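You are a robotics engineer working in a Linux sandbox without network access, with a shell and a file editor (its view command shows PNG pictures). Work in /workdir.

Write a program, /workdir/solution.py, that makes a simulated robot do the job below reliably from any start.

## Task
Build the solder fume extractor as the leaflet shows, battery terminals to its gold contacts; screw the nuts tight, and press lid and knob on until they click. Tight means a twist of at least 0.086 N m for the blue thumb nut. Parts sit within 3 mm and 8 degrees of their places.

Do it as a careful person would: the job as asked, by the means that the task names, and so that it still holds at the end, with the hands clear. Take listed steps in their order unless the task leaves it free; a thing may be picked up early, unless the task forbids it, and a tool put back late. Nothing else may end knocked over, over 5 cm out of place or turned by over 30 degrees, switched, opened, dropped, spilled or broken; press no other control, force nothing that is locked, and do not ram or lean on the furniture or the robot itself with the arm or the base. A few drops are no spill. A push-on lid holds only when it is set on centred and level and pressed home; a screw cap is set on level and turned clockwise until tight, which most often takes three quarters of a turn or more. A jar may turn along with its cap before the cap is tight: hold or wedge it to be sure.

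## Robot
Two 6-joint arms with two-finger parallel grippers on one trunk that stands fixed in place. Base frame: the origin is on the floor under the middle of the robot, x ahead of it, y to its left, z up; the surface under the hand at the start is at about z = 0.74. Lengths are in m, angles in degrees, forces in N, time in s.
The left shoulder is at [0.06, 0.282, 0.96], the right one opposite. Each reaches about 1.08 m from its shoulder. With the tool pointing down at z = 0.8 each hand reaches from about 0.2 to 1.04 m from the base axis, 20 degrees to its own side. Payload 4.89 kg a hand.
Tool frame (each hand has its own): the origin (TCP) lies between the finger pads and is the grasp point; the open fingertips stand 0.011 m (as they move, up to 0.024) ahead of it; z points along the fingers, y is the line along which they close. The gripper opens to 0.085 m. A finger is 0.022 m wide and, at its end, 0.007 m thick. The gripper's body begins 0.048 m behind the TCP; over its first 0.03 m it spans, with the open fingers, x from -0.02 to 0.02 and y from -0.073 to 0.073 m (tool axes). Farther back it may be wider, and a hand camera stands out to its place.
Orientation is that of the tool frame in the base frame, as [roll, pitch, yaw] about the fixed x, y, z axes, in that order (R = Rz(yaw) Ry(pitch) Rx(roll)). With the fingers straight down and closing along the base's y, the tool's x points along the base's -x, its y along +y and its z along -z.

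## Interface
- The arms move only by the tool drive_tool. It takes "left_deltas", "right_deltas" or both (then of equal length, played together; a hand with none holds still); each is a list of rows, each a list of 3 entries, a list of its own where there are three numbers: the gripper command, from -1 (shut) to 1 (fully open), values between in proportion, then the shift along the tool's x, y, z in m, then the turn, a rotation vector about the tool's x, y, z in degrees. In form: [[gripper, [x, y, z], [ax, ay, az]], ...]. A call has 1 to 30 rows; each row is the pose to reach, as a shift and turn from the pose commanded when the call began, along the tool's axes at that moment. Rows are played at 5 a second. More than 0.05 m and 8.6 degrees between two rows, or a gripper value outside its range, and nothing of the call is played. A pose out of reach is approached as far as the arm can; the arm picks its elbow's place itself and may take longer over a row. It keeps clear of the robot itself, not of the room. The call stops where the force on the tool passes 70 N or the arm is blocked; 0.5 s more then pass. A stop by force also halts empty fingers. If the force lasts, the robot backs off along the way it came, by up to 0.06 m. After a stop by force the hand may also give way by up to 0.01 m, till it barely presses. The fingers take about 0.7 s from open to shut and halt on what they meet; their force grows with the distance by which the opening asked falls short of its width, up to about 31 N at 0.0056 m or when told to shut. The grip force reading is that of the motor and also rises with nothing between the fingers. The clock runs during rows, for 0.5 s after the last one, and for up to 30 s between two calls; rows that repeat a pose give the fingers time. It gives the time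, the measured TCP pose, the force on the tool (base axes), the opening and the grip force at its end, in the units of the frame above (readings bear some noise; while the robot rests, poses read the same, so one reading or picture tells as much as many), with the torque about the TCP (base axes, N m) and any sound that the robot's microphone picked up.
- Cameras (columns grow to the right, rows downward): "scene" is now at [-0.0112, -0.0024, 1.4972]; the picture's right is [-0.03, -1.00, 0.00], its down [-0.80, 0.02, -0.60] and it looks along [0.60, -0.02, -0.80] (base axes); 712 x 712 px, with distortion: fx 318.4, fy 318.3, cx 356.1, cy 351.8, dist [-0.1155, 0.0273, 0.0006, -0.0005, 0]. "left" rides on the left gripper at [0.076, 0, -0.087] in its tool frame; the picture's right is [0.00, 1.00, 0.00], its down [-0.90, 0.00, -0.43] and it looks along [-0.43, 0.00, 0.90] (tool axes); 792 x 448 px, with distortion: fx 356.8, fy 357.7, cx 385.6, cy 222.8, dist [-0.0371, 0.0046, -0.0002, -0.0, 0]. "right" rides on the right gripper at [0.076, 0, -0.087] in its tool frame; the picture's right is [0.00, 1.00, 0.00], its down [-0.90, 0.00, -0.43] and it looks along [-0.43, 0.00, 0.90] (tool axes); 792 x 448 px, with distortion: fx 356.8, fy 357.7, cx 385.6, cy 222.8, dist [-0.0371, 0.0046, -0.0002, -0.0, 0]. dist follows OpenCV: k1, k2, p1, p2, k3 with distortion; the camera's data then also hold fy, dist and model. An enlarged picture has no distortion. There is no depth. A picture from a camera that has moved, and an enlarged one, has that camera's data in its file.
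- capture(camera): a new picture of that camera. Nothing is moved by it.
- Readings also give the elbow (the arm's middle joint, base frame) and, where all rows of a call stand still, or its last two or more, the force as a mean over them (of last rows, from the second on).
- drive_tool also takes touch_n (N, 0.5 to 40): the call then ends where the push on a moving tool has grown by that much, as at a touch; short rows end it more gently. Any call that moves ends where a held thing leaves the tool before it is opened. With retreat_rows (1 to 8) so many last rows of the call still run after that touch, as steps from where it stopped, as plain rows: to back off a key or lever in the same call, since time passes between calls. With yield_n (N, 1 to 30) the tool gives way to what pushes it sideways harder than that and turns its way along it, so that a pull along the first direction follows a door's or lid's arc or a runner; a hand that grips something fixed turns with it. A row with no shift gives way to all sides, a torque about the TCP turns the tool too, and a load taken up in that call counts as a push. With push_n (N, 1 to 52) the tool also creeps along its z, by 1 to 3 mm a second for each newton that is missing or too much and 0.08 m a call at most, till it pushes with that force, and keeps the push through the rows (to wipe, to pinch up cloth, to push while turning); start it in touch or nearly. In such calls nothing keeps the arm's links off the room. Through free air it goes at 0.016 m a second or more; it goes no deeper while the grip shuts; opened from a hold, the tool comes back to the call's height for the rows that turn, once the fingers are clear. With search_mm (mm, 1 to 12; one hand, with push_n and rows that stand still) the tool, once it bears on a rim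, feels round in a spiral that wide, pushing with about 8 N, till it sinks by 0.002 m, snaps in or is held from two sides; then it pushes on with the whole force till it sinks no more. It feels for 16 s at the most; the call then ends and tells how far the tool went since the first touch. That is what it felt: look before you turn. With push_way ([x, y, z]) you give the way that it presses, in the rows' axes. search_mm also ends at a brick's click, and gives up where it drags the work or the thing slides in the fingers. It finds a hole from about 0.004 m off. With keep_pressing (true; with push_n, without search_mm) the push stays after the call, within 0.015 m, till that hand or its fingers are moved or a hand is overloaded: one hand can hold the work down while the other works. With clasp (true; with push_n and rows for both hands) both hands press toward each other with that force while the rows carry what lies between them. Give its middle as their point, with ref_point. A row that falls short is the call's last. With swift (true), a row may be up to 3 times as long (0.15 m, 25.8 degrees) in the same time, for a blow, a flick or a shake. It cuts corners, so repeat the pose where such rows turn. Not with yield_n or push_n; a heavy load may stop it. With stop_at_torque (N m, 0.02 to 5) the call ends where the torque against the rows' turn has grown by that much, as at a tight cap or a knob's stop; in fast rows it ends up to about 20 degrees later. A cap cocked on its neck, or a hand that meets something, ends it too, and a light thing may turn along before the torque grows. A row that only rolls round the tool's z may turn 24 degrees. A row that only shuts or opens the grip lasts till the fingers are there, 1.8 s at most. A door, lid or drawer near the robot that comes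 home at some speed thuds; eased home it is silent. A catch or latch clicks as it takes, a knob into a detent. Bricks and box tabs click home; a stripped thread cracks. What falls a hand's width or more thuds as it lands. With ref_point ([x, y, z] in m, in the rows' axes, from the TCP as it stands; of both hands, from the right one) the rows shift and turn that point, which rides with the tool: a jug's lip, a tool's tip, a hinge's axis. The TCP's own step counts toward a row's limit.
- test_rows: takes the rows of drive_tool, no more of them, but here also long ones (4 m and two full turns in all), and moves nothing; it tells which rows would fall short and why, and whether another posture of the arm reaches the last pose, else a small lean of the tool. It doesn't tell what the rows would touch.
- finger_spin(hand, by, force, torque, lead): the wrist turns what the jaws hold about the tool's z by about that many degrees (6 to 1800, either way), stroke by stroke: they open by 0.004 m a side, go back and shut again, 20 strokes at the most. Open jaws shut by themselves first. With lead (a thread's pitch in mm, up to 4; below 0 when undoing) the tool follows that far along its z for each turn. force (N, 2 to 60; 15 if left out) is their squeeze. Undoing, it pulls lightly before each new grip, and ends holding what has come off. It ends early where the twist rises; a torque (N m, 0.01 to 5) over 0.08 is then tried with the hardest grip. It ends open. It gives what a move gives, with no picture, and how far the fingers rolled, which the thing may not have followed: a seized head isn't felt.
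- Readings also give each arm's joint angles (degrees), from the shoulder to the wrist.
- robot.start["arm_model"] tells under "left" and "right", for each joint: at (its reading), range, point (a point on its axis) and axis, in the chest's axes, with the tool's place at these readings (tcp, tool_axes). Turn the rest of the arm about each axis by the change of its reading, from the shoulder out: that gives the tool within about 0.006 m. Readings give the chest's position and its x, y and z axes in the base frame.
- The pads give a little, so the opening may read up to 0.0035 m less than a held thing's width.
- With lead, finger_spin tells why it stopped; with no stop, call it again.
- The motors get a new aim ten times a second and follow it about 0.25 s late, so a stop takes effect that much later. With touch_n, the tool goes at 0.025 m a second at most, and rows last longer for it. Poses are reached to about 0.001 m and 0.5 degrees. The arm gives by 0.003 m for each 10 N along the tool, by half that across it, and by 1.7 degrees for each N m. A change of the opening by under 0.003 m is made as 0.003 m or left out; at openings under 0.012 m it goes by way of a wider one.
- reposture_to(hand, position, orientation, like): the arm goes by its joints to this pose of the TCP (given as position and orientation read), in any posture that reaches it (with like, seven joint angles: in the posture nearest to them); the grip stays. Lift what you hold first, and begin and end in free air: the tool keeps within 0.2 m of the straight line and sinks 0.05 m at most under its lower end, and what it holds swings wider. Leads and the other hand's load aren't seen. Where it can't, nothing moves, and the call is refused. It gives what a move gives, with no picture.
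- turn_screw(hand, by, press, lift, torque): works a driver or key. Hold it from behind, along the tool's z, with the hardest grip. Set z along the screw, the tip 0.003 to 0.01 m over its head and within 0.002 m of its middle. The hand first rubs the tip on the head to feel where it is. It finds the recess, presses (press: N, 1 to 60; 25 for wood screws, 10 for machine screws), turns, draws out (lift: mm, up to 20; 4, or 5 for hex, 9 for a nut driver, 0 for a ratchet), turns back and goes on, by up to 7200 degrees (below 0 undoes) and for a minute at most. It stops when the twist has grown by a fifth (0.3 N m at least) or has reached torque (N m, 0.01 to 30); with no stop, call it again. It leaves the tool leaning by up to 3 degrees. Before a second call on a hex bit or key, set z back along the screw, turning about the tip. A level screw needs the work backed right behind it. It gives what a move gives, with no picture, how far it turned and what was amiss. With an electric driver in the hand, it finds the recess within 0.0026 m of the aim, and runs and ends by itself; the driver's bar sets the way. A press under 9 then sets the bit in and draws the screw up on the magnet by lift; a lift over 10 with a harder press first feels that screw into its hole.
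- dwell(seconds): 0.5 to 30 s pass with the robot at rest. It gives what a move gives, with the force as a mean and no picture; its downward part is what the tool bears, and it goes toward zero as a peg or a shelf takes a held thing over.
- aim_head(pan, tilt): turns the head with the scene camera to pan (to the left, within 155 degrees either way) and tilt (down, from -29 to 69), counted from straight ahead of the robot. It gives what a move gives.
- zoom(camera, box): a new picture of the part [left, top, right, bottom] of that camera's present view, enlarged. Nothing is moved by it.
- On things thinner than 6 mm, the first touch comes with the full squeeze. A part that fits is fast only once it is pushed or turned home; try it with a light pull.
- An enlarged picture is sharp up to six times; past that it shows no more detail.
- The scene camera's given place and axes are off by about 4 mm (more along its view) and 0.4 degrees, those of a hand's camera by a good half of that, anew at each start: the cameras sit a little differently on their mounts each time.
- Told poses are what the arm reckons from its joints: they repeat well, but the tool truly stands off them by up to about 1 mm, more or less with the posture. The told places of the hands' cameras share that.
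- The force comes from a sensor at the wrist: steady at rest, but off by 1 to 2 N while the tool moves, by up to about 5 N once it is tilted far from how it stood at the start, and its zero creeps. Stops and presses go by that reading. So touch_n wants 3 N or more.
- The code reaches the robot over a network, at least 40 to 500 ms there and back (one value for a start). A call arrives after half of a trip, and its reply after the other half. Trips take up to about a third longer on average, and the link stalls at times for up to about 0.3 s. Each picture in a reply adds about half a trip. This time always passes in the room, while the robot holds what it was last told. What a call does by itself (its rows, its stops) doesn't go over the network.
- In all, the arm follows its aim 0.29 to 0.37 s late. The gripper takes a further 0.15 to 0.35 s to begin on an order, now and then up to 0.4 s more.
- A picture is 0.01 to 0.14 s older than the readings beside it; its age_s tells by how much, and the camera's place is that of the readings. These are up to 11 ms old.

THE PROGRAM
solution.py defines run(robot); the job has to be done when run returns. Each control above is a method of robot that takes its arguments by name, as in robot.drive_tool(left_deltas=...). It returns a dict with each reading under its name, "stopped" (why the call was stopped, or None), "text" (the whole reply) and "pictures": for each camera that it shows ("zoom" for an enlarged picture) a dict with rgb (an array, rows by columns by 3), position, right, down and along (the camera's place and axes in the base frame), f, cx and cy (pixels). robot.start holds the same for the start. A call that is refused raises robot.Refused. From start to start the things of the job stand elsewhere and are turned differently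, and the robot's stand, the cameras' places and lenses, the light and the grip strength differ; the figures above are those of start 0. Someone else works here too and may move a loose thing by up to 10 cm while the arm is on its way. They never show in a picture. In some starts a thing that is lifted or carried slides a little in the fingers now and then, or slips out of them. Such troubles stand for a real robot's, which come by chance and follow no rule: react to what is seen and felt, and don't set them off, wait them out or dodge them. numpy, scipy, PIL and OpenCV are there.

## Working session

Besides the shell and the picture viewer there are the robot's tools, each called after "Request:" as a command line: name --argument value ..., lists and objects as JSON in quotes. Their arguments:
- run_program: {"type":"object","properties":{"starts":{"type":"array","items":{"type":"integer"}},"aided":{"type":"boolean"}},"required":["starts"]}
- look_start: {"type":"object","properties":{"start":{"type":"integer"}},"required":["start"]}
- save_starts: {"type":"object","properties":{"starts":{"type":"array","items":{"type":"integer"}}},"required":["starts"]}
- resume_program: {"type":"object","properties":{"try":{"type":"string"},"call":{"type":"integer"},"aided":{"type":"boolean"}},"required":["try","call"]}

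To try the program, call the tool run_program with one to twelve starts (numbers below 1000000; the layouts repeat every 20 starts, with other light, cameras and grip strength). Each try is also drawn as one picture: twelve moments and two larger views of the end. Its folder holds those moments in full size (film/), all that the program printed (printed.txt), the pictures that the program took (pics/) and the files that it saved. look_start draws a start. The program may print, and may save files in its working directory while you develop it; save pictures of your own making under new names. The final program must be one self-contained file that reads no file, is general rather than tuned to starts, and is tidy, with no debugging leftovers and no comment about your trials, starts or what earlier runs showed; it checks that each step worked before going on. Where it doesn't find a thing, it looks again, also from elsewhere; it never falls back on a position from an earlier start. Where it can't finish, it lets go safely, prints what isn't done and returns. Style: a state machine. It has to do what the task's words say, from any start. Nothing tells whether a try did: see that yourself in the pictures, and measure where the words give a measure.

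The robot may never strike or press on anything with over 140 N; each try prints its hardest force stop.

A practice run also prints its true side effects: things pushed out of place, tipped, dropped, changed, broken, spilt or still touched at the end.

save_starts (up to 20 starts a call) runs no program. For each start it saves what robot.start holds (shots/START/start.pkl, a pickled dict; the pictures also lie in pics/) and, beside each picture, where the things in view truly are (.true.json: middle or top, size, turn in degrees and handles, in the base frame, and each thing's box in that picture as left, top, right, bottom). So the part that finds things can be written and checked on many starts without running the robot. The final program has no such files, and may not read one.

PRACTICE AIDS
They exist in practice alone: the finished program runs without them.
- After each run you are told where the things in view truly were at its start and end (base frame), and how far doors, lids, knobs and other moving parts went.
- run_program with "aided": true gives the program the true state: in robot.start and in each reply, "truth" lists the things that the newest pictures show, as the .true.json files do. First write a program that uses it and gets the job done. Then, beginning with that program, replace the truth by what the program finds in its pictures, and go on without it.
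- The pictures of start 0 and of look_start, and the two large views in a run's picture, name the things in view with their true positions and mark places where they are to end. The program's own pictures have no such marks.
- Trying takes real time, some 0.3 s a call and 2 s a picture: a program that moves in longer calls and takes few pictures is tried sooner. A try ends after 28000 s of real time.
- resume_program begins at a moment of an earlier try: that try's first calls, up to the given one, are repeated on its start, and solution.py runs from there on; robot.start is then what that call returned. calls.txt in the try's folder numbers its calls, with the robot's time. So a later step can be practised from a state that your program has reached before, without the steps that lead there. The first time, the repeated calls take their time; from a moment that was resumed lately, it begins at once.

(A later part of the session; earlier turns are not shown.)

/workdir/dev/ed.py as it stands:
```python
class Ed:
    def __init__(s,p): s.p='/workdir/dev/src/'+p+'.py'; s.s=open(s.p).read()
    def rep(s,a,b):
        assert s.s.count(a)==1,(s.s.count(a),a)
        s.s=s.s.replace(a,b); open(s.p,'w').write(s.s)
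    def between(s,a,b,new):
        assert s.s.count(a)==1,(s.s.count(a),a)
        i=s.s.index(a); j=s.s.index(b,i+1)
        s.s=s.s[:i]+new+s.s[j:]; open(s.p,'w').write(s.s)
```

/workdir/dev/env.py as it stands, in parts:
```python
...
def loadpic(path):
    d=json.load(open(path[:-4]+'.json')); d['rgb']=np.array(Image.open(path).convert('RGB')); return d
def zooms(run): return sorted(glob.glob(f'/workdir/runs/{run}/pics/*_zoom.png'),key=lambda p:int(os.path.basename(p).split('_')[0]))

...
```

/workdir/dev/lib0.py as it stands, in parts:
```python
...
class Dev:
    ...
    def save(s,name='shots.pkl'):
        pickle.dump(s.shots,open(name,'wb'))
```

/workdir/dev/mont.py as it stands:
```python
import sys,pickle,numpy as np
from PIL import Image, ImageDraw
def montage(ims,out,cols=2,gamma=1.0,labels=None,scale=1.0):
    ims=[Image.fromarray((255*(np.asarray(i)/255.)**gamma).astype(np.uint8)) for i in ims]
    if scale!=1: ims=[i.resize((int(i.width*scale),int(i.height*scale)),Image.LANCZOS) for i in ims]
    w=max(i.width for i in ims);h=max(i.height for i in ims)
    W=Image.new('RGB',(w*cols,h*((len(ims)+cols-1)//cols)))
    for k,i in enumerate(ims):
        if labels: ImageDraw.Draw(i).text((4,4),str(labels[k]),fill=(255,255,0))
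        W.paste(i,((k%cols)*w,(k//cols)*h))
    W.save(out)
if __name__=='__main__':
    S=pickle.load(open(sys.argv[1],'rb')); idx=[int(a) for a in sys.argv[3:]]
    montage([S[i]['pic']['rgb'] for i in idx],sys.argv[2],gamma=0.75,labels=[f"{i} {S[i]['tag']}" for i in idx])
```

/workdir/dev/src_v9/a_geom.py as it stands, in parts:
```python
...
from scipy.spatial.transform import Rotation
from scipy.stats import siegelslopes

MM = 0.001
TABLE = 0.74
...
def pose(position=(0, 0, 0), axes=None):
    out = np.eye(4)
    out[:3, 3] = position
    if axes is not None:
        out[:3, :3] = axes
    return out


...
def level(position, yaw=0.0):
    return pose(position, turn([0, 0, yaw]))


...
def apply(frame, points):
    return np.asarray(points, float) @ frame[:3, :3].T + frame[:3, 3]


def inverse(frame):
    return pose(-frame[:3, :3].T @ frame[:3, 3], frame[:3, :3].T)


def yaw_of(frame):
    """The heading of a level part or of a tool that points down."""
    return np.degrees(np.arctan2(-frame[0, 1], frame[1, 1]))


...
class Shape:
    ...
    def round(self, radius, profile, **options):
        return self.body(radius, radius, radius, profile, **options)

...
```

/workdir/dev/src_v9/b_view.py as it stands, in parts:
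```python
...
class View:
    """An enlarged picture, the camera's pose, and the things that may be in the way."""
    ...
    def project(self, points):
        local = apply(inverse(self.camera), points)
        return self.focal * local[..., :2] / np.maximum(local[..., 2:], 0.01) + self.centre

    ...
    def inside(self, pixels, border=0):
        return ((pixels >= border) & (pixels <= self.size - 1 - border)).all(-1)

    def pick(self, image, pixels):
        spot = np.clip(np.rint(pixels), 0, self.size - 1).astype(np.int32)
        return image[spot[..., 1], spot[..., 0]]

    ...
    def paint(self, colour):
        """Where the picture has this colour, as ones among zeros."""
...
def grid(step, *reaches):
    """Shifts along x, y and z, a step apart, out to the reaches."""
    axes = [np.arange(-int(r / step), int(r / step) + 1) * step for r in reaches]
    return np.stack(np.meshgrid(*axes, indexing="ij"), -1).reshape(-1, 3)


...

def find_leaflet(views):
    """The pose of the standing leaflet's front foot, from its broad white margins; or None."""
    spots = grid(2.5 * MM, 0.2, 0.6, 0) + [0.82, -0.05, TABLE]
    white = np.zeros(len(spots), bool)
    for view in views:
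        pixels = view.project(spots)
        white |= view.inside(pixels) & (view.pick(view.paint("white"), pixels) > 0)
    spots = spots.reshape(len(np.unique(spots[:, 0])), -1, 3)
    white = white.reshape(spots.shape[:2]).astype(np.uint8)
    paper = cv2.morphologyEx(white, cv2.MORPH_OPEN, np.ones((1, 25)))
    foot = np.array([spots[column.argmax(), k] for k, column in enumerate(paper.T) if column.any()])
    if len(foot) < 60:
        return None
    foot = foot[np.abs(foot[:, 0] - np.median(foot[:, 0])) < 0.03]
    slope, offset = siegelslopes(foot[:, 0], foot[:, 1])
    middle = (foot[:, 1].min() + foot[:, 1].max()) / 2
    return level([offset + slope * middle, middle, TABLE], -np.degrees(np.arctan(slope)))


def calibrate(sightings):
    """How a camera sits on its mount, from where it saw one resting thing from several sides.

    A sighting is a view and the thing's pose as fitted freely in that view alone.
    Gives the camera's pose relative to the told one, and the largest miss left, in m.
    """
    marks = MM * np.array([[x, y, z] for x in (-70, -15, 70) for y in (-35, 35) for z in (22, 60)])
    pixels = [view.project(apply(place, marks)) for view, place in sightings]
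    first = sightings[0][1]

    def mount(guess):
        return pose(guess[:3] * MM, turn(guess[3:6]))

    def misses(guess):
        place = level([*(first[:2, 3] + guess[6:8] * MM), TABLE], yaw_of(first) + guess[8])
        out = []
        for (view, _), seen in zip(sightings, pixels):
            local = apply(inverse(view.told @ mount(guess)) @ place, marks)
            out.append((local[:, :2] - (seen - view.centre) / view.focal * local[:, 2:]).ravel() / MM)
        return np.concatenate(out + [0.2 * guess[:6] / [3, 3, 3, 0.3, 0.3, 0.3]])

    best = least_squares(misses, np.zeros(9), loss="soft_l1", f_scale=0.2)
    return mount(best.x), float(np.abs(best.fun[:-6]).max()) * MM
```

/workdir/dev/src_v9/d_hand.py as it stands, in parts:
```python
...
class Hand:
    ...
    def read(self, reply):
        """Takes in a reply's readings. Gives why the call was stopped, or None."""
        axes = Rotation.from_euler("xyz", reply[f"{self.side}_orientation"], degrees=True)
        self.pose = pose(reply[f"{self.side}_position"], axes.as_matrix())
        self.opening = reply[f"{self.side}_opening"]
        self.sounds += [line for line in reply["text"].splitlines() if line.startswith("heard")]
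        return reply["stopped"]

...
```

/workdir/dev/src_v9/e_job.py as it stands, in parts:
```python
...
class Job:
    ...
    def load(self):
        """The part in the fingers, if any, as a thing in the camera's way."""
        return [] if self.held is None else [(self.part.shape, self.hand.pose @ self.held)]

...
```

```bash
cd /workdir/dev; cat > t_leaf.py <<'E'
exec(open('/workdir/dev/env.py').read())
def white_map(views):
    spots = grid(2.5 * MM, 0.2, 0.6, 0) + [0.82, -0.05, TABLE]
    white = np.zeros(len(spots), bool); rgb=np.zeros((len(spots),3),np.uint8)
    for view in views:
        pixels = view.project(spots); ins=view.inside(pixels)
        white |= ins & (view.pick(view.paint("white"), pixels) > 0); rgb[ins]=view.pick(view.rgb,pixels)[ins]
    n=len(np.unique(spots[:,0])); white=white.reshape(n,-1).astype(np.uint8); rgb=rgb.reshape(n,-1,3)
    paper = cv2.morphologyEx(white, cv2.MORPH_OPEN, np.ones((1, 25)))
    m=rgb.copy(); m[white>0]=(255,255,0); m[paper>0]=(255,0,0)
    return np.hstack([rgb[::-1,::-1],m[::-1,::-1]])
if __name__=='__main__':
    ims=[white_map([View(loadpic(p)) for p in zooms(r)[:4]]) for r in sys.argv[1:]]
    Image.fromarray(cv2.resize(np.vstack(ims),None,fx=1.5,fy=1.5,interpolation=cv2.INTER_NEAREST)).save('v/m.png')
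E
python3 t_leaf.py 025_start157 023_start117 025_start158
cat > t_leaf2.py <<'E'
exec(open('/workdir/dev/env.py').read())
import warnings; warnings.simplefilter('ignore')
def leaf(start):
    for f in glob.glob(f'/workdir/shots/{start%20}/pics/*.true.json'):
        for t in json.load(open(f))['things']:
            if 'leaflet' in t['name']: return t
KNOWN={12:(0.905,0.001,-97),14:(0.857,-0.01,-90),15:(0.853,-0.005,-91),16:(0.833,-0.06,-90),17:(0.883,0.019,-90),18:(0.964,-0.066,-93),19:(0.876,-0.038,-89),0:(0.849,0.035,-88),1:(0.87,0.045,-86),2:(0.958,0.121,-89),3:(0.876,-0.036,-88)}
seen=set(); rows=[]
for run in sorted(os.path.basename(p) for p in glob.glob('/workdir/runs/0[12]*')):
    start=int(run.split('start')[1]); Z=zooms(run)
    if len(Z)<4 or start in seen: continue
    V=[View(loadpic(p)) for p in Z[:4]]
    if any(v.told[2,3]<1.4 for v in V): continue
    seen.add(start); t=leaf(start); t=(*t['centre'][:2],t['yaw']) if t else KNOWN.get(start%20)
    try: f=find_leaflet(V)
    except ValueError: rows.append((start,'crash')); continue
    if f is None: rows.append((start,'none')); continue
    if t is None: rows.append((start,'no truth',np.round(f[:2,3],2).tolist(),round(yaw_of(f)))); continue
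    o=(inverse(level([t[0],t[1],TABLE],t[2]+90))@f); rows.append((start,round(o[0,3]*1000),round(o[1,3]*1000),round(yaw_of(o),1)))
num=np.array([r[1:] for r in rows if not isinstance(r[1],str)]); med=np.median(num,0); print(len(rows),'median',med)
print([r for r in rows if isinstance(r[1],str) or abs(r[1]-med[0])>15 or abs(r[2]-med[1])>25 or abs(r[3])>3])
E
OMP_NUM_THREADS=1 python3 t_leaf2.py
```

```text
84 median [-86.  -2.   0.]
[(33, -99, -65, np.float64(1.0)), (41, -67, 3, np.float64(-0.3)), (50, 'no truth', [0.8, 0.04], 1), (70, 'no truth', [0.8, 0.04], 0), (89, -89, -69, np.float64(1.5)), (90, 'no truth', [0.8, 0.04], 0), (110, 'no truth', [0.81, 0.04], 1), (133, -70, -3, np.float64(-0.1)), (137, -86, -89, np.float64(-0.0)), (119, -106, 6, np.float64(-1.0)), (152, 33, -20, np.float64(7.0)), (153, -103, -3, np.float64(-0.1)), (157, -7, 8, np.float64(-6.9)), (162, -70, 6, np.float64(0.3))]
```

View /workdir/dev/v/m.png

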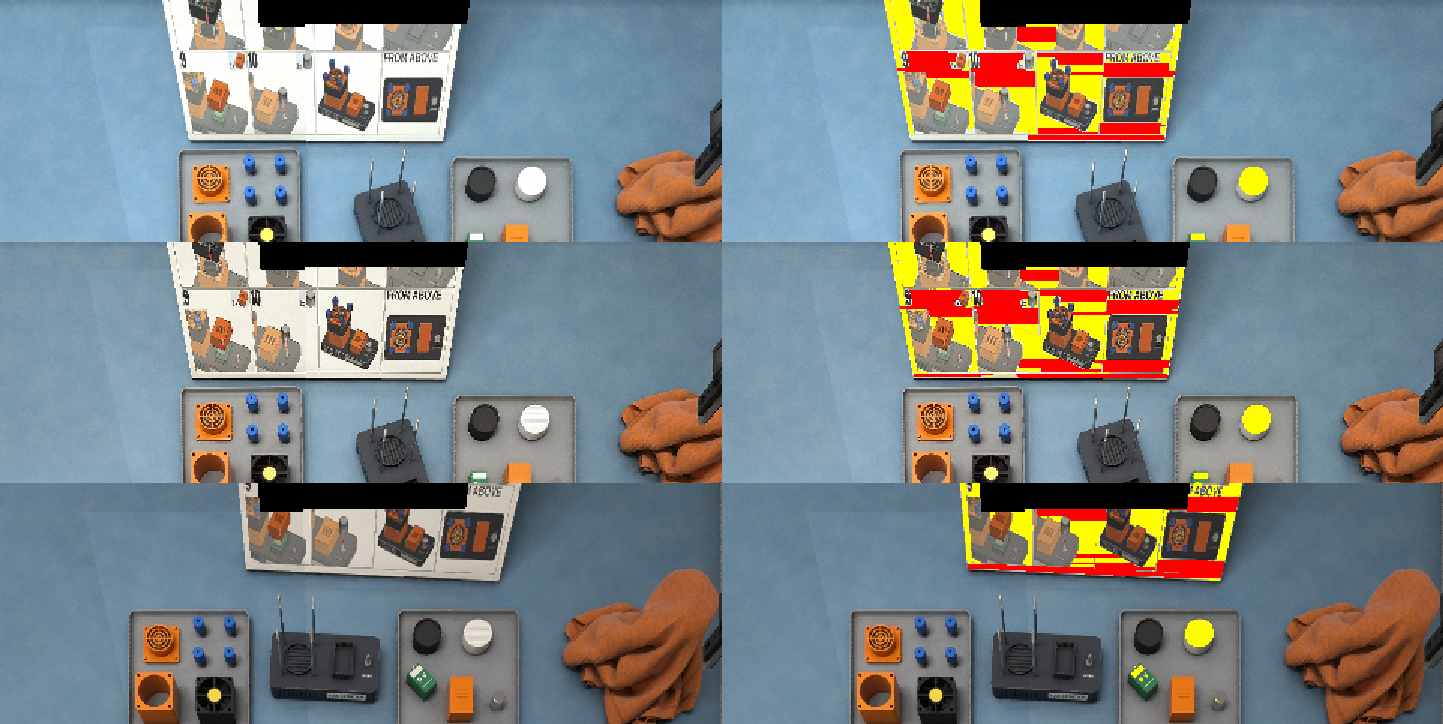

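```bash
cd /workdir/dev; python3 - <<'E'
from ed import Ed
v=Ed('b_view')
v.between("def find_leaflet(views):","def calibrate(",'''def find_leaflet(views):
    """The pose of the standing leaflet's front foot, the near side of the largest white area; or None."""
    spots = grid(2.5 * MM, 0.2, 0.45, 0) + [0.82, 0, TABLE]
    spots = spots.reshape(len(np.unique(spots[:, 0])), -1, 3)
    white = np.zeros(spots.shape[:2], np.uint8)
    for view in views:
        pixels = view.project(spots)
        white |= view.inside(pixels) & (view.pick(view.paint("white"), pixels) > 0)
    for operation in (cv2.MORPH_CLOSE, cv2.MORPH_OPEN):
        white = cv2.morphologyEx(white, operation, np.ones((3, 3)))
    areas = cv2.findContours(white, cv2.RETR_EXTERNAL, cv2.CHAIN_APPROX_SIMPLE)[0]
    if not areas:
        return None
    hull = cv2.approxPolyDP(max(map(cv2.convexHull, areas), key=cv2.contourArea), 4, True)[:, 0]
    corners = spots[hull[:, 1], hull[:, 0]]
    sides = [(a, b) for a, b in zip(corners, np.roll(corners, 1, axis=0)) if abs(a[1] - b[1]) > 0.15]
    if not sides:
        return None
    a, b = min(sides, key=lambda side: side[0][0] + side[1][0])
    return level((a + b) / 2, -np.degrees(np.arctan((a[0] - b[0]) / (a[1] - b[1]))))


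''')
Ed('a_geom').rep("from scipy.stats import siegelslopes\n","")
E
OMP_NUM_THREADS=1 python3 t_leaf2.py
```

```text
84 median [-86.  -1.   0.]
[(33, -101, -63, np.float64(-0.0)), (41, -65, 3, np.float64(0.7)), (42, -73, 73, np.float64(0.5)), (50, 'no truth', [0.8, 0.04], 1), (64, -92, -66, np.float64(1.0)), (70, 'no truth', [0.8, 0.04], 0), (73, -95, -62, np.float64(-0.5)), (89, -92, -78, np.float64(-0.4)), (90, 'no truth', [0.79, 0.04], 1), (103, -88, -67, np.float64(-0.0)), (104, -96, -66, np.float64(0.5)), (106, -91, -77, np.float64(-0.8)), (110, 'no truth', [0.81, 0.04], 1), (138, -83, -37, np.float64(-0.0)), (119, -106, 9, np.float64(-1.0)), (153, -104, 0, np.float64(0.0)), (162, -69, 4, np.float64(0.7))]
```

```bash
cd /workdir/dev; python3 t_leaf.py $(for s in 33 42 89 106; do ls -d ../runs/0[12]*_start$s | head -1 | xargs basename; done)
```

```text
(no output)
```

View /workdir/dev/v/m.png

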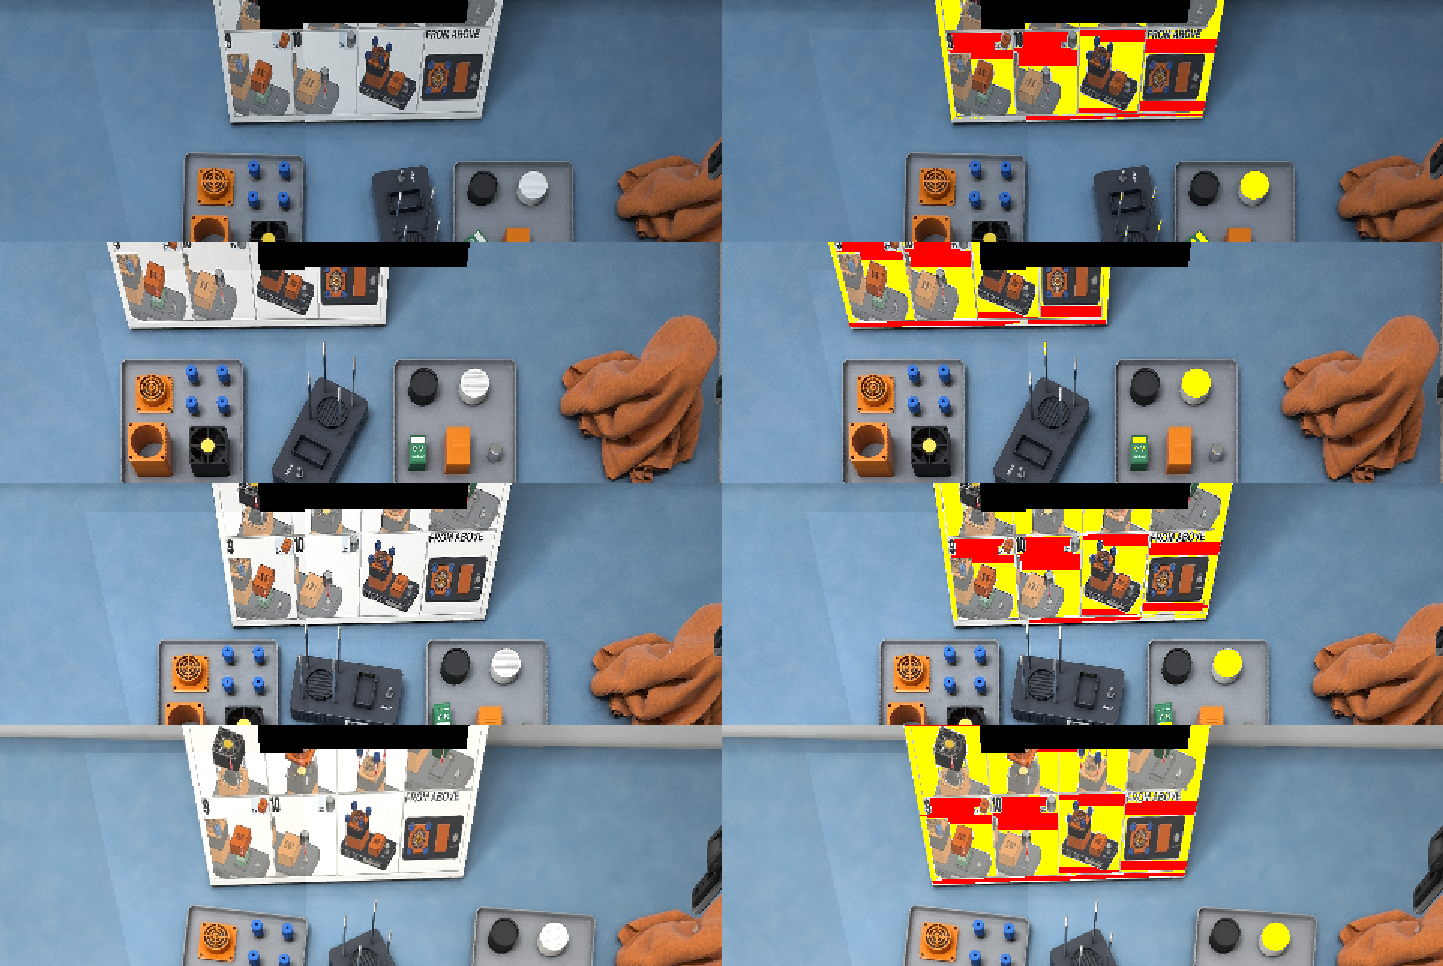

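```bash
cd /workdir/dev; python3 - <<'E'
from ed import Ed
Ed('b_view').rep('''    for operation in (cv2.MORPH_CLOSE, cv2.MORPH_OPEN):
        white = cv2.morphologyEx(white, operation, np.ones((3, 3)))
''','''    white = cv2.morphologyEx(white, cv2.MORPH_CLOSE, np.ones((3, 7)))
    white = cv2.morphologyEx(white, cv2.MORPH_OPEN, np.ones((1, 7)))
''')
E
OMP_NUM_THREADS=1 python3 t_leaf2.py; for k in "3, 5" "5, 9"; do sed "s#env.py').read()#env.py').read().replace('.py\\\\').read(),','.py\\\\').read().replace(\"(3, 7)\",\"($k)\"),')#" t_leaf2.py > t_leaf3.py; echo "close $k"; OMP_NUM_THREADS=1 python3 t_leaf3.py; done
```

```text
84 median [-86.    -1.     0.05]
[(33, -100, -64, np.float64(0.5)), (41, -64, 3, np.float64(0.3)), (50, 'no truth', [0.8, 0.04], 1), (70, 'no truth', [0.8, 0.04], 0), (73, -95, -62, np.float64(-0.5)), (89, -90, -48, np.float64(-1.1)), (90, 'no truth', [0.8, -0.02], 1), (103, -86, -44, np.float64(-0.7)), (110, 'no truth', [0.81, 0.04], 1), (137, -86, -92, np.float64(-1.2)), (119, -107, 7, np.float64(-0.7)), (152, -89, -45, np.float64(-1.7)), (153, -104, 0, np.float64(0.0)), (157, -93, -92, np.float64(-0.0)), (162, -69, 4, np.float64(0.7))]
close 3, 5
84 median [-86.   -1.5   0.1]
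[(33, -100, -64, np.float64(0.5)), (41, -64, 3, np.float64(0.3)), (50, 'no truth', [0.8, 0.04], 1), (70, 'no truth', [0.8, 0.04], 0), (73, -95, -62, np.float64(-0.5)), (89, -92, -68, np.float64(-0.5)), (90, 'no truth', [0.8, -0.05], 0), (103, -88, -67, np.float64(-0.0)), (110, 'no truth', [0.81, 0.04], 1), (133, -70, -2, np.float64(0.3)), (137, -86, -92, np.float64(-1.2)), (119, -107, 7, np.float64(-0.7)), (152, -84, -93, np.float64(3.5)), (153, -104, 0, np.float64(0.0)), (157, -93, -92, np.float64(-0.0)), (162, -69, 4, np.float64(0.7))]
close 5, 9
84 median [-86.    -1.     0.05]
[(33, -100, -64, np.float64(0.5)), (41, -64, 3, np.float64(0.3)), (50, 'no truth', [0.8, 0.04], 1), (70, 'no truth', [0.8, 0.04], 0), (89, -90, -48, np.float64(-1.1)), (90, 'no truth', [0.8, -0.02], 1), (103, -86, -44, np.float64(-0.7)), (110, 'no truth', [0.81, 0.04], 1), (137, -86, -92, np.float64(-1.2)), (119, -107, 7, np.float64(-0.7)), (152, -89, -45, np.float64(-1.7)), (153, -104, 0, np.float64(0.0)), (157, -93, -92, np.float64(-0.0)), (162, -69, 4, np.float64(0.7))]
```

```bash
cd /workdir/dev; python3 - <<'E'
from ed import Ed
Ed('b_view').rep('''    return level((a + b) / 2, -np.degrees(np.arctan((a[0] - b[0]) / (a[1] - b[1]))))
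''','''    slope = (a[0] - b[0]) / (a[1] - b[1])
    ends = corners[corners[:, 0] < max(a[0], b[0]) + 0.08, 1]
    middle = (ends.min() + ends.max()) / 2
    return level([a[0] + slope * (middle - a[1]), middle, TABLE], -np.degrees(np.arctan(slope)))
''')
Ed('b_view').rep("if abs(a[1] - b[1]) > 0.15]","if abs(a[1] - b[1]) > 0.1]")
E
sed -i 's/round(yaw_of(o),1)/round(float(yaw_of(o)),1)/; s/2:(0.958,0.121,-89),/2:(0.958,0.121,-89),/' t_leaf2.py; OMP_NUM_THREADS=1 python3 t_leaf2.py
```

```text
84 median [-86.    -1.     0.05]
[(33, -100, -64, 0.5), (41, -64, 3, 0.3), (50, 'no truth', [0.8, 0.04], 1), (70, 'no truth', [0.8, 0.04], 0), (73, -95, -62, -0.5), (89, -90, -48, -1.1), (90, 'no truth', [0.8, -0.02], 1), (103, -86, -44, -0.7), (110, 'no truth', [0.81, 0.04], 1), (137, -86, -92, -1.2), (119, -107, 7, -0.7), (152, -90, -85, -1.7), (153, -104, 0, 0.0), (157, -93, -92, -0.0), (162, -69, 4, 0.7)]
```

```bash
cd /workdir/dev; python3 - <<'E'
from ed import Ed
Ed('b_view').rep('''    slope = (a[0] - b[0]) / (a[1] - b[1])
    ends = corners[corners[:, 0] < max(a[0], b[0]) + 0.08, 1]
    middle = (ends.min() + ends.max()) / 2
    return level([a[0] + slope * (middle - a[1]), middle, TABLE], -np.degrees(np.arctan(slope)))
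''','''    foot = level(a, -np.degrees(np.arctan((a[0] - b[0]) / (a[1] - b[1]))))
    behind, along, _ = apply(inverse(foot), spots[white > 0]).T
    along = along[(behind > -MM) & (behind < 0.08)]
    return foot @ pose([0, (along.min() + along.max()) / 2, 0])
''')
E
OMP_NUM_THREADS=1 python3 t_leaf2.py; grep -n "def find_leaflet" -A26 src/b_view.py
```

```text
84 median [-86.    -2.5    0.05]
[(41, -64, 2, 0.3), (50, 'no truth', [0.8, 0.03], 1), (70, 'no truth', [0.8, 0.04], 0), (89, -90, -42, -1.1), (90, 'no truth', [0.8, 0.01], 1), (110, 'no truth', [0.81, 0.04], 1), (119, -107, 6, -0.7), (153, -104, -3, 0.0), (157, -93, -28, -0.0), (162, -69, 6, 0.7)]
331:def find_leaflet(views):
332-    """The pose of the standing leaflet's front foot, the near side of the largest white area; or None."""
333-    spots = grid(2.5 * MM, 0.2, 0.45, 0) + [0.82, 0, TABLE]
334-    spots = spots.reshape(len(np.unique(spots[:, 0])), -1, 3)
335-    white = np.zeros(spots.shape[:2], np.uint8)
336-    for view in views:
337-        pixels = view.project(spots)
338-        white |= view.inside(pixels) & (view.pick(view.paint("white"), pixels) > 0)
339-    white = cv2.morphologyEx(white, cv2.MORPH_CLOSE, np.ones((3, 7)))
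340-    white = cv2.morphologyEx(white, cv2.MORPH_OPEN, np.ones((1, 7)))
341-    areas = cv2.findContours(white, cv2.RETR_EXTERNAL, cv2.CHAIN_APPROX_SIMPLE)[0]
342-    if not areas:
343-        return None
344-    hull = cv2.approxPolyDP(max(map(cv2.convexHull, areas), key=cv2.contourArea), 4, True)[:, 0]
345-    corners = spots[hull[:, 1], hull[:, 0]]
346-    sides = [(a, b) for a, b in zip(corners, np.roll(corners, 1, axis=0)) if abs(a[1] - b[1]) > 0.1]
347-    if not sides:
348-        return None
349-    a, b = min(sides, key=lambda side: side[0][0] + side[1][0])
350-    foot = level(a, -np.degrees(np.arctan((a[0] - b[0]) / (a[1] - b[1]))))
351-    behind, along, _ = apply(inverse(foot), spots[white > 0]).T
352-    along = along[(behind > -MM) & (behind < 0.08)]
353-    return foot @ pose([0, (along.min() + along.max()) / 2, 0])
354-
355-
356-def calibrate(sightings):
357-    """How a camera sits on its mount, from where it saw one resting thing from several sides.
```

```bash
cd /workdir/dev; ls; wc -l src/*.py; grep -n "except" src/*.py
```

```text
b4.txt
build.py
bx.py
drops.py
e1.py
e10.py
e11.py
e12.py
e13.py
e14.py
e15.py
e16.py
e2.py
e3.py
e4.py
e5.py
e6.py
e7.py
e8.py
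e9.py
ed.py
env.py
fall.py
final_v6.py
final_v7.py
final_v8.py
final_v9.py
frozen
g1.py
g2.py
g3.py
g4.py
g5.py
g6.py
kin.py
kin2.py
lib0.py
m1.py
m2.py
measure.py
mont.py
mount0L.pkl
mount0left.pkl
mount0right.pkl
pics.py
src
src_v0
src_v1
src_v2
src_v3
src_v4
src_v5
src_v6
src_v7
src_v8
src_v9
sumdrop.py
sumlog.py
t_app.py
t_app2.py
t_app3.py
t_app4.py
t_app5.py
t_app6.py
t_b1.py
t_b2.py
t_b3.py
t_b4.py
t_base.py
t_coarse.py
t_d0.py
t_eq.py
t_f1.py
t_f2.py
t_f3.py
t_f4.py
t_f5.py
t_f6.py
t_f7.py
t_g1.py
t_g2.py
t_g3.py
t_h1.py
t_h2.py
t_h3.py
t_h4.py
t_head.py
t_l0.py
t_leaf.py
t_leaf2.py
t_leaf3.py
t_lid.py
t_lid2.py
t_m1.py
t_m2.py
t_p1.py
t_p2.py
t_prof.py
t_s1.py
t_seek.py
t_t1.py
t_t2.py
t_u1.py
t_u2.py
tri.py
v
wall.py
   272 src/a_geom.py
   380 src/b_view.py
   168 src/c_parts.py
   223 src/d_hand.py
   702 src/e_job.py
   109 src/e_proto.py
    68 src/x_drop.py
    31 src/x_gather.py
    37 src/x_ins.py
    30 src/x_slip.py
   124 src/z_spy.py
  2144 total
src/e_job.py:67:            except (Trouble, self.robot.Refused) as trouble:
src/x_drop.py:59:        except (Trouble,robot.Refused) as e:
src/z_spy.py:101:        except Exception as e:
```

```bash
cd /workdir/dev; cat src/e_job.py | head -330
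```

```text
# ---------------------------------------------------------------- the job

TRAY_FLOOR = TABLE + 4 * MM
LIKELY = 0.5            # the merit from which a find is believed
SURE = 0.72             # the share of fitting edges from which a close look is trusted
FAIR = 0.62             # the same for the base or the held part, which can't be far off
SEATED = 0.8            # and for a part on its seat, among the base's own edges
FAINT = 0.3             # the merit from which a fallen part is suspected
CELL = 0.12             # the table is searched in squares of this size
LEDGES = [(45, 0, DECK), (STACK_X, 0, DECK), (STACK_X, 0, 50), (STACK_X, 0, 80)]    # to fall on, on the base
BOUNDS = 0.44           # the hands work within this much to either side of the base, clear of any wall
PATIENCE = 8            # setbacks that one step may have


class Job:
    """The state machine. Each state is a method that returns the next one."""

    def __init__(self, robot):
        self.robot = robot
        self.sounds = []
        self.hands = [Hand(robot, "left", self.sounds), Hand(robot, "right", self.sounds)]
        self.hand = self.hands[0]
        self.todo = list(STEPS)
        self.assembly = Part("base", base_shape(), "black", DECK, 92, 360)
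        self.rigid = base_shape()   # the same, with the edges of the parts that are fixed on it
        self.base = None            # the base's pose
        self.base_lost = True       # whether that pose has to be found anew
        self.leaflet = []           # its shape and pose, once it is found
        self.loose = []             # (part, pose) of the parts that lie about
        self.at = None              # the pose in which the present part last rested
        self.held = None            # its pose in the tool's frame while it is held
        self.goal = None            # the tool's pose for the grasp
        self.rest = None            # the part's axes, should it have to be set down on the table
        self.twist = 0.0            # how the part is to be turned on its seat
        self.begin_step()

    def begin_step(self):
        self.fallen = False         # whether the part may lie any way up
        self.placed = False         # whether the part has been let go on its seat
        self.home = False           # whether it has clicked or become tight
        self.setbacks = 0
        self.misses = 0             # tries in a row at which it didn't go on
        self.fixings = 0            # tries at screwing or pressing it home
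        self.rightings = 0          # tries at setting it upright
        self.rolled = 0.0           # degrees by which it has been screwed on
        self.failed_grasps = []
        self.mirages = []           # places where a closer look showed no such part
        self.tray = []              # shape and pose of a tray beside the fallen part

    @property
    def step(self):
        return self.todo[0]

    @property
    def part(self):
        return self.step.part

    @property
    def seat(self):
        return self.base @ pose(np.multiply(self.step.seat, MM))

    def run(self):
        state = self.survey
        while state:
            try:
                state = state()
            except (Trouble, self.robot.Refused) as trouble:
                print(f"{self.part.name}: {trouble}" if self.todo else trouble)
                self.setbacks += 1
                if self.setbacks > PATIENCE + 3:
                    break
                state = self.recover if self.todo and self.setbacks <= PATIENCE else self.finish
        print("Not done: " + ", ".join(step.part.name for step in self.todo) if self.todo
              else "The fume extractor is built.")

    # ---- finding things

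    def head_sights(self):
        """Views of the table from the head camera, each with the middles of the cells that it shows."""
        for hand in sorted(self.hands, key=lambda hand: hand is not self.hand):
            hand.park()
        self.robot.aim_head(pan=0, tilt=50)
        lens = self.robot.capture(camera="scene")["pictures"]["scene"]
        strips = [level([0.62, y, TABLE]) for y in (0.31, 0.07, -0.17, -0.41)]
        views = [View(zoom(self.robot, "scene", View(lens).project(around(strip, 240, 200, 0, 20)), lens))
                 for strip in strips]
        foot = find_leaflet(views)
        self.leaflet = [] if foot is None else [(leaflet_shape(), foot)]
        cells = [[x * CELL, y * CELL, 0] for x in range(-2, 3) for y in (-0.5, 0.5)]
        return [(view, apply(strip, cells)) for view, strip in zip(views, strips)]

    def hand_sights(self, spot, yaw=0):
        """The same from a hand's camera, of the table about a spot."""
        target = np.array([*spot[:2], TABLE])
        hand = self.reach_for(target)
        if hand.sign * target[1] < -0.2:
            return []
        hand.travel(self.vantage(target, yaw, 0.31))
        view = hand.look(around(level(target), 180, 180, 0, 20), self.load())
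        return [(view, target + grid(CELL, 0.13, 0.13, 0))]

    def scouting(self):
        """Yields the hand cameras' sights of the table, from the base outward."""
        near = np.array([0.6, 0, TABLE]) if self.base is None else self.base[:3, 3]
        for x, y, yaw in [(0, 0, 0), (0, 0.24, 0), (0, -0.24, 0), (-0.15, 0.12, 0), (-0.15, -0.12, 0),
                          (0.04, 0.1, 80), (0.04, -0.1, -80), (0, 0.38, 0), (0, -0.38, 0)]:
            yield self.hand_sights(near + [x, y, 0], yaw)

    def survey(self):
        """Finds the base and the loose parts with the head camera."""
        sights = self.head_sights()
        self.loose = []
        self.take_stock(sights)
        return self.resume() or self.scout

    def scout(self):
        """Looks from close by for what the head camera missed; failing that, for a fallen part."""
        for sights in self.scouting():
            self.take_stock(sights)
            if self.resume():
                return self.resume()
        expect(not self.base_lost, "the base isn't in sight")
        self.at, self.fallen = self.base, True
        return self.seek

    def take_stock(self, sights):
        """Adds what is still missing to the things known."""
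        if self.base_lost:
            finds = []
            for view, cells in sights:
                view.blockers += self.leaflet
                finds += search(view, self.assembly, cells, CELL, 1)
            merit, place = max(finds, key=lambda find: find[0], default=(0, None))
            if merit < LIKELY:
                return
            self.base, self.base_lost = level([*place[:2, 3], TABLE], yaw_of(place)), False
        fetched = self.held is not None or self.placed or self.fallen
        wanted = Counter(step.part for step in (self.todo[1:] if fetched else self.todo))
        wanted.subtract(part for part, _ in self.loose)
        finds = []
        for view, cells in sights:
            view.blockers += [(self.assembly.shape, self.base), *self.leaflet]
            for part, count in (+wanted).items():
                finds += [(merit, part, place) for merit, place
                          in search(view, part, cells + UP * (TRAY_FLOOR - TABLE), CELL, count)]
        for merit, part, place in sorted(finds, key=lambda find: -find[0]):
            if merit > LIKELY and wanted[part] > 0 and self.vacant(part, place):
                self.loose.append((part, place))
                wanted[part] -= 1

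    def in_bounds(self, place):
        return abs(place[1, 3] - self.base[1, 3]) < BOUNDS

    def vacant(self, part, place):
        """Whether a find is in bounds, and neither on another known part nor where one was seen in error."""
        return (all(gap(place, at) > 0.3 * (part.width + other.width) * MM for other, at in self.loose)
                and all(gap(place, at) > 0.015 for at in self.mirages) and self.in_bounds(place))

    def resume(self):
        """The state to go on with if all that it needs has been found."""
        if self.base_lost:
            return None
        if self.held is not None:
            return self.set_down if self.fallen else self.carry
        if self.placed or self.fallen:
            return self.verify if self.placed else self.seek
        return self.approach if any(part is self.part for part, _ in self.loose) else None

    def use(self, hand):
        """Makes this hand the working one."""
        if hand is not self.hand:
            self.hand.park()
        self.hand = hand
        return hand

    def reach_for(self, target):
        """Gets a hand ready to look at a target: the working one, unless the other is much nearer."""
        if self.held is None:
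            if self.hand.sign * target[1] < -0.15:
                self.use(self.hands[0 if target[1] > 0 else 1])
            self.hand.set_opening(FULL_OPENING)
        return self.hand

    def vantage(self, target, yaw, distance):
        """A pose from which the hand's camera sees a target; further off if there is no room so near."""
        tools = [self.hand.viewpoint(target, yaw, distance + more) for more in (0, 0.04, 0.08, 0.12, 0.16)]
        return next((tool for tool in tools if self.clearance(tool, FULL_OPENING) > 0.008), tools[-1])

    def things(self, with_base=True):
        """Shapes and poses of all that is known on the table, but for the present part."""
        things = [(part.shape, place) for part, place in self.loose if place is not self.at]
        if with_base and self.base is not None:
            things.append((self.assembly.shape, self.base))
        return things + self.leaflet + self.tray

    def load(self):
        """The part in the fingers, if any, as a thing in the camera's way."""
        return [] if self.held is None else [(self.part.shape, self.hand.pose @ self.held)]

    def see_base(self, reach=5 * MM, close_view=None):
        """Measures the base from where the hand is. Gives whether it is there."""
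        view = self.hand.look(around(self.base, 95, 55, DECK, 70),
                              self.load() or [(self.part.shape, self.seat)])
        guess = level([*self.base[:2, 3], TABLE], yaw_of(self.base))
        place, share = locate(view, self.rigid, guess, reach, 4, (4, 4, 0.5, 0, 0, 3))
        self.base_lost = share < FAIR
        if not self.base_lost:
            views = [view] if close_view is None else [view, close_view]
            self.base, _ = refine(views, self.rigid, place, (0.5, 0.5, 0.3, 0, 0, 0.3), 0.8 * MM)
        return not self.base_lost

    def calibrate(self):
        """Learns how the hand's camera sits on its mount, from five looks at the base."""
        hand, sightings, freedom = self.hand, [], (5, 5, 5, 0.5, 0.5, 3)
        hand.set_opening(FULL_OPENING)
        for yaw, distance, aside in ((0, 0.29, 0.07), (75, 0.27, 0), (-75, 0.27, 0), (0, 0.29, -0.07),
                                     (0, 0.24, 0)):
            hand.travel(hand.viewpoint(self.base[:3, 3] + [0, aside, 0.04], yaw, distance))
            view = hand.look(around(self.base, 105, 62, DECK, 50), [(self.part.shape, self.at)])
            place, share = best_of(locate(view, self.rigid, view.deeper(self.base, rise), 0.02, 4, freedom)
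                                   for rise in (0, -4, 4))
            self.base_lost = share < FAIR
            expect(not self.base_lost, "the base isn't where it was")
            sightings.append((view, place))
            self.base = level([*place[:2, 3], TABLE], yaw_of(place))
        mount_error, miss = calibrate(sightings)
        expect(miss < 2.5 * MM, "the looks at the base disagree")
        hand.mount_error = mount_error
        return self.approach

    # ---- planning

    def clearance(self, tool, opening, with_base=True):
        """How near the hand comes to the things about it at this pose."""
        points = apply(tool, hand_points(opening))
        return min([1.0] + [shape.distance(apply(inverse(place), points)).min()
                            for shape, place in self.things(with_base)])

    def awkwardness(self, hand, tool, clearance):
        """A cost: least with the camera on the robot's side and with room about the hand."""
        if not (hand.reaches(tool) and self.in_bounds(tool)):
            return 1000.0
        return abs(yaw_of(tool)) / 90 + max(0.0, 5 * MM - clearance) / MM

    def doubt(self, tool):
        """A cost for being like a grasp that has failed."""
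        return 6 * sum(abs(tool[:3, 1] @ failed[:3, 1]) > 0.9 and gap(tool, failed) < 0.02
                       for failed in self.failed_grasps)

    def placement(self, hand, held):
        """The cost of the best way to turn the part on its seat, and that turn in degrees."""
        part, options = self.part, []
        first = 0 if part.symmetry else -yaw_of(inverse(held))
        for yaw in first + np.arange(0, 360, part.lanes):
            tool = self.seat @ level(0, yaw) @ inverse(held)
            room = self.clearance(tool, (part.width + 8) * MM, with_base=False)
            options.append((self.awkwardness(hand, tool, room), yaw))
        return min(options)

    def grasp_pose(self, yaw):
        part = self.part
        spot = apply(self.at, UP * part.tips * MM) + UP * finger_reach(part.width * MM)
        return downward(spot, yaw)

    def choose_grasp(self):
        """The hand, its heading and the fingers' opening that suit both picking and placing."""
        part, options = self.part, []
        yaws = np.arange(-180, 180, 15)
        if part.symmetry:
            yaws = yaw_of(self.at) + np.arange(0, 360, min(part.symmetry, 180))
        for hand, yaw in product(self.hands, yaws):
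            tool = self.grasp_pose(yaw)
            cost = self.placement(hand, inverse(tool) @ self.at)[0]
            cost += 3 * (hand.sign * (self.at[1, 3] - self.base[1, 3]) < 0) - (hand is self.hand)
            cost += self.doubt(tool)
            for slack, thrift in ((14, 0), (7, 1)):
                opening = (part.width + slack) * MM
                extra = self.awkwardness(hand, tool, self.clearance(tool, opening))
                options.append((cost + extra + thrift, hand, yaw, opening))
        return min(options, key=lambda option: option[0])[1:]

    # ---- fetching a part

    def approach(self):
        """Goes over the part and looks round for it: it may have been moved meanwhile."""
        part = self.part
        self.at = min((place for kind, place in self.loose if kind is part), key=lambda place: place[0, 3])
        hand = self.use(self.choose_grasp()[0])
        if hand.mount_error is None:
            return self.calibrate
        hand.set_opening(FULL_OPENING)
        hand.travel(self.vantage(self.at[:3, 3], 0, 0.28))
        view = hand.look(around(level(self.at[:3, 3]), 125, 125, 0, 10),
                         [(self.assembly.shape, self.base), *self.leaflet])
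        guess = self.forget()
        spot = np.array([*guess[:2, 3], TRAY_FLOOR])
        finds = (search(view, part, [spot], 0.04, 1)
                 + search(view, part, spot + grid(0.09, 0.1, 0.1, 0), 0.09, 4))
        for merit, place in sorted(finds, key=lambda find: gap(find[1], guess) - find[0]):
            if merit > LIKELY and self.vacant(part, place):
                self.at = place
                self.loose.append((part, place))
                return self.measure
        self.mirages.append(guess)
        raise Trouble("it isn't where it was")

    def forget(self):
        """Strikes the part that is being fetched from the loose ones. Gives where it was."""
        self.loose = [(part, place) for part, place in self.loose if place is not self.at]
        return self.at

    def measure(self):
        """Measures the part from right above the grasp."""
        part = self.part
        hand, yaw, opening = self.choose_grasp()
        if self.use(hand).mount_error is None:
            return self.calibrate
        hand.set_opening(opening)
        hand.travel(shifted(self.grasp_pose(yaw), UP * 0.045))
        view = hand.look(part.corners(self.at, 14), [(self.assembly.shape, self.base)])
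        swing = 4 if part.symmetry else 0
        fits = [locate(view, part.shape, view.deeper(self.at, rise), 4 * MM, swing, (3, 3, 3, 0, 0, swing))
                for rise in (0, -4, 4)]
        place, share = best_of(fits, self.at)
        guess = self.forget()
        if share < SURE:
            self.mirages.append(guess)
            raise Trouble("a close look doesn't show it")
        self.at = place
        self.loose.append((part, place))
```

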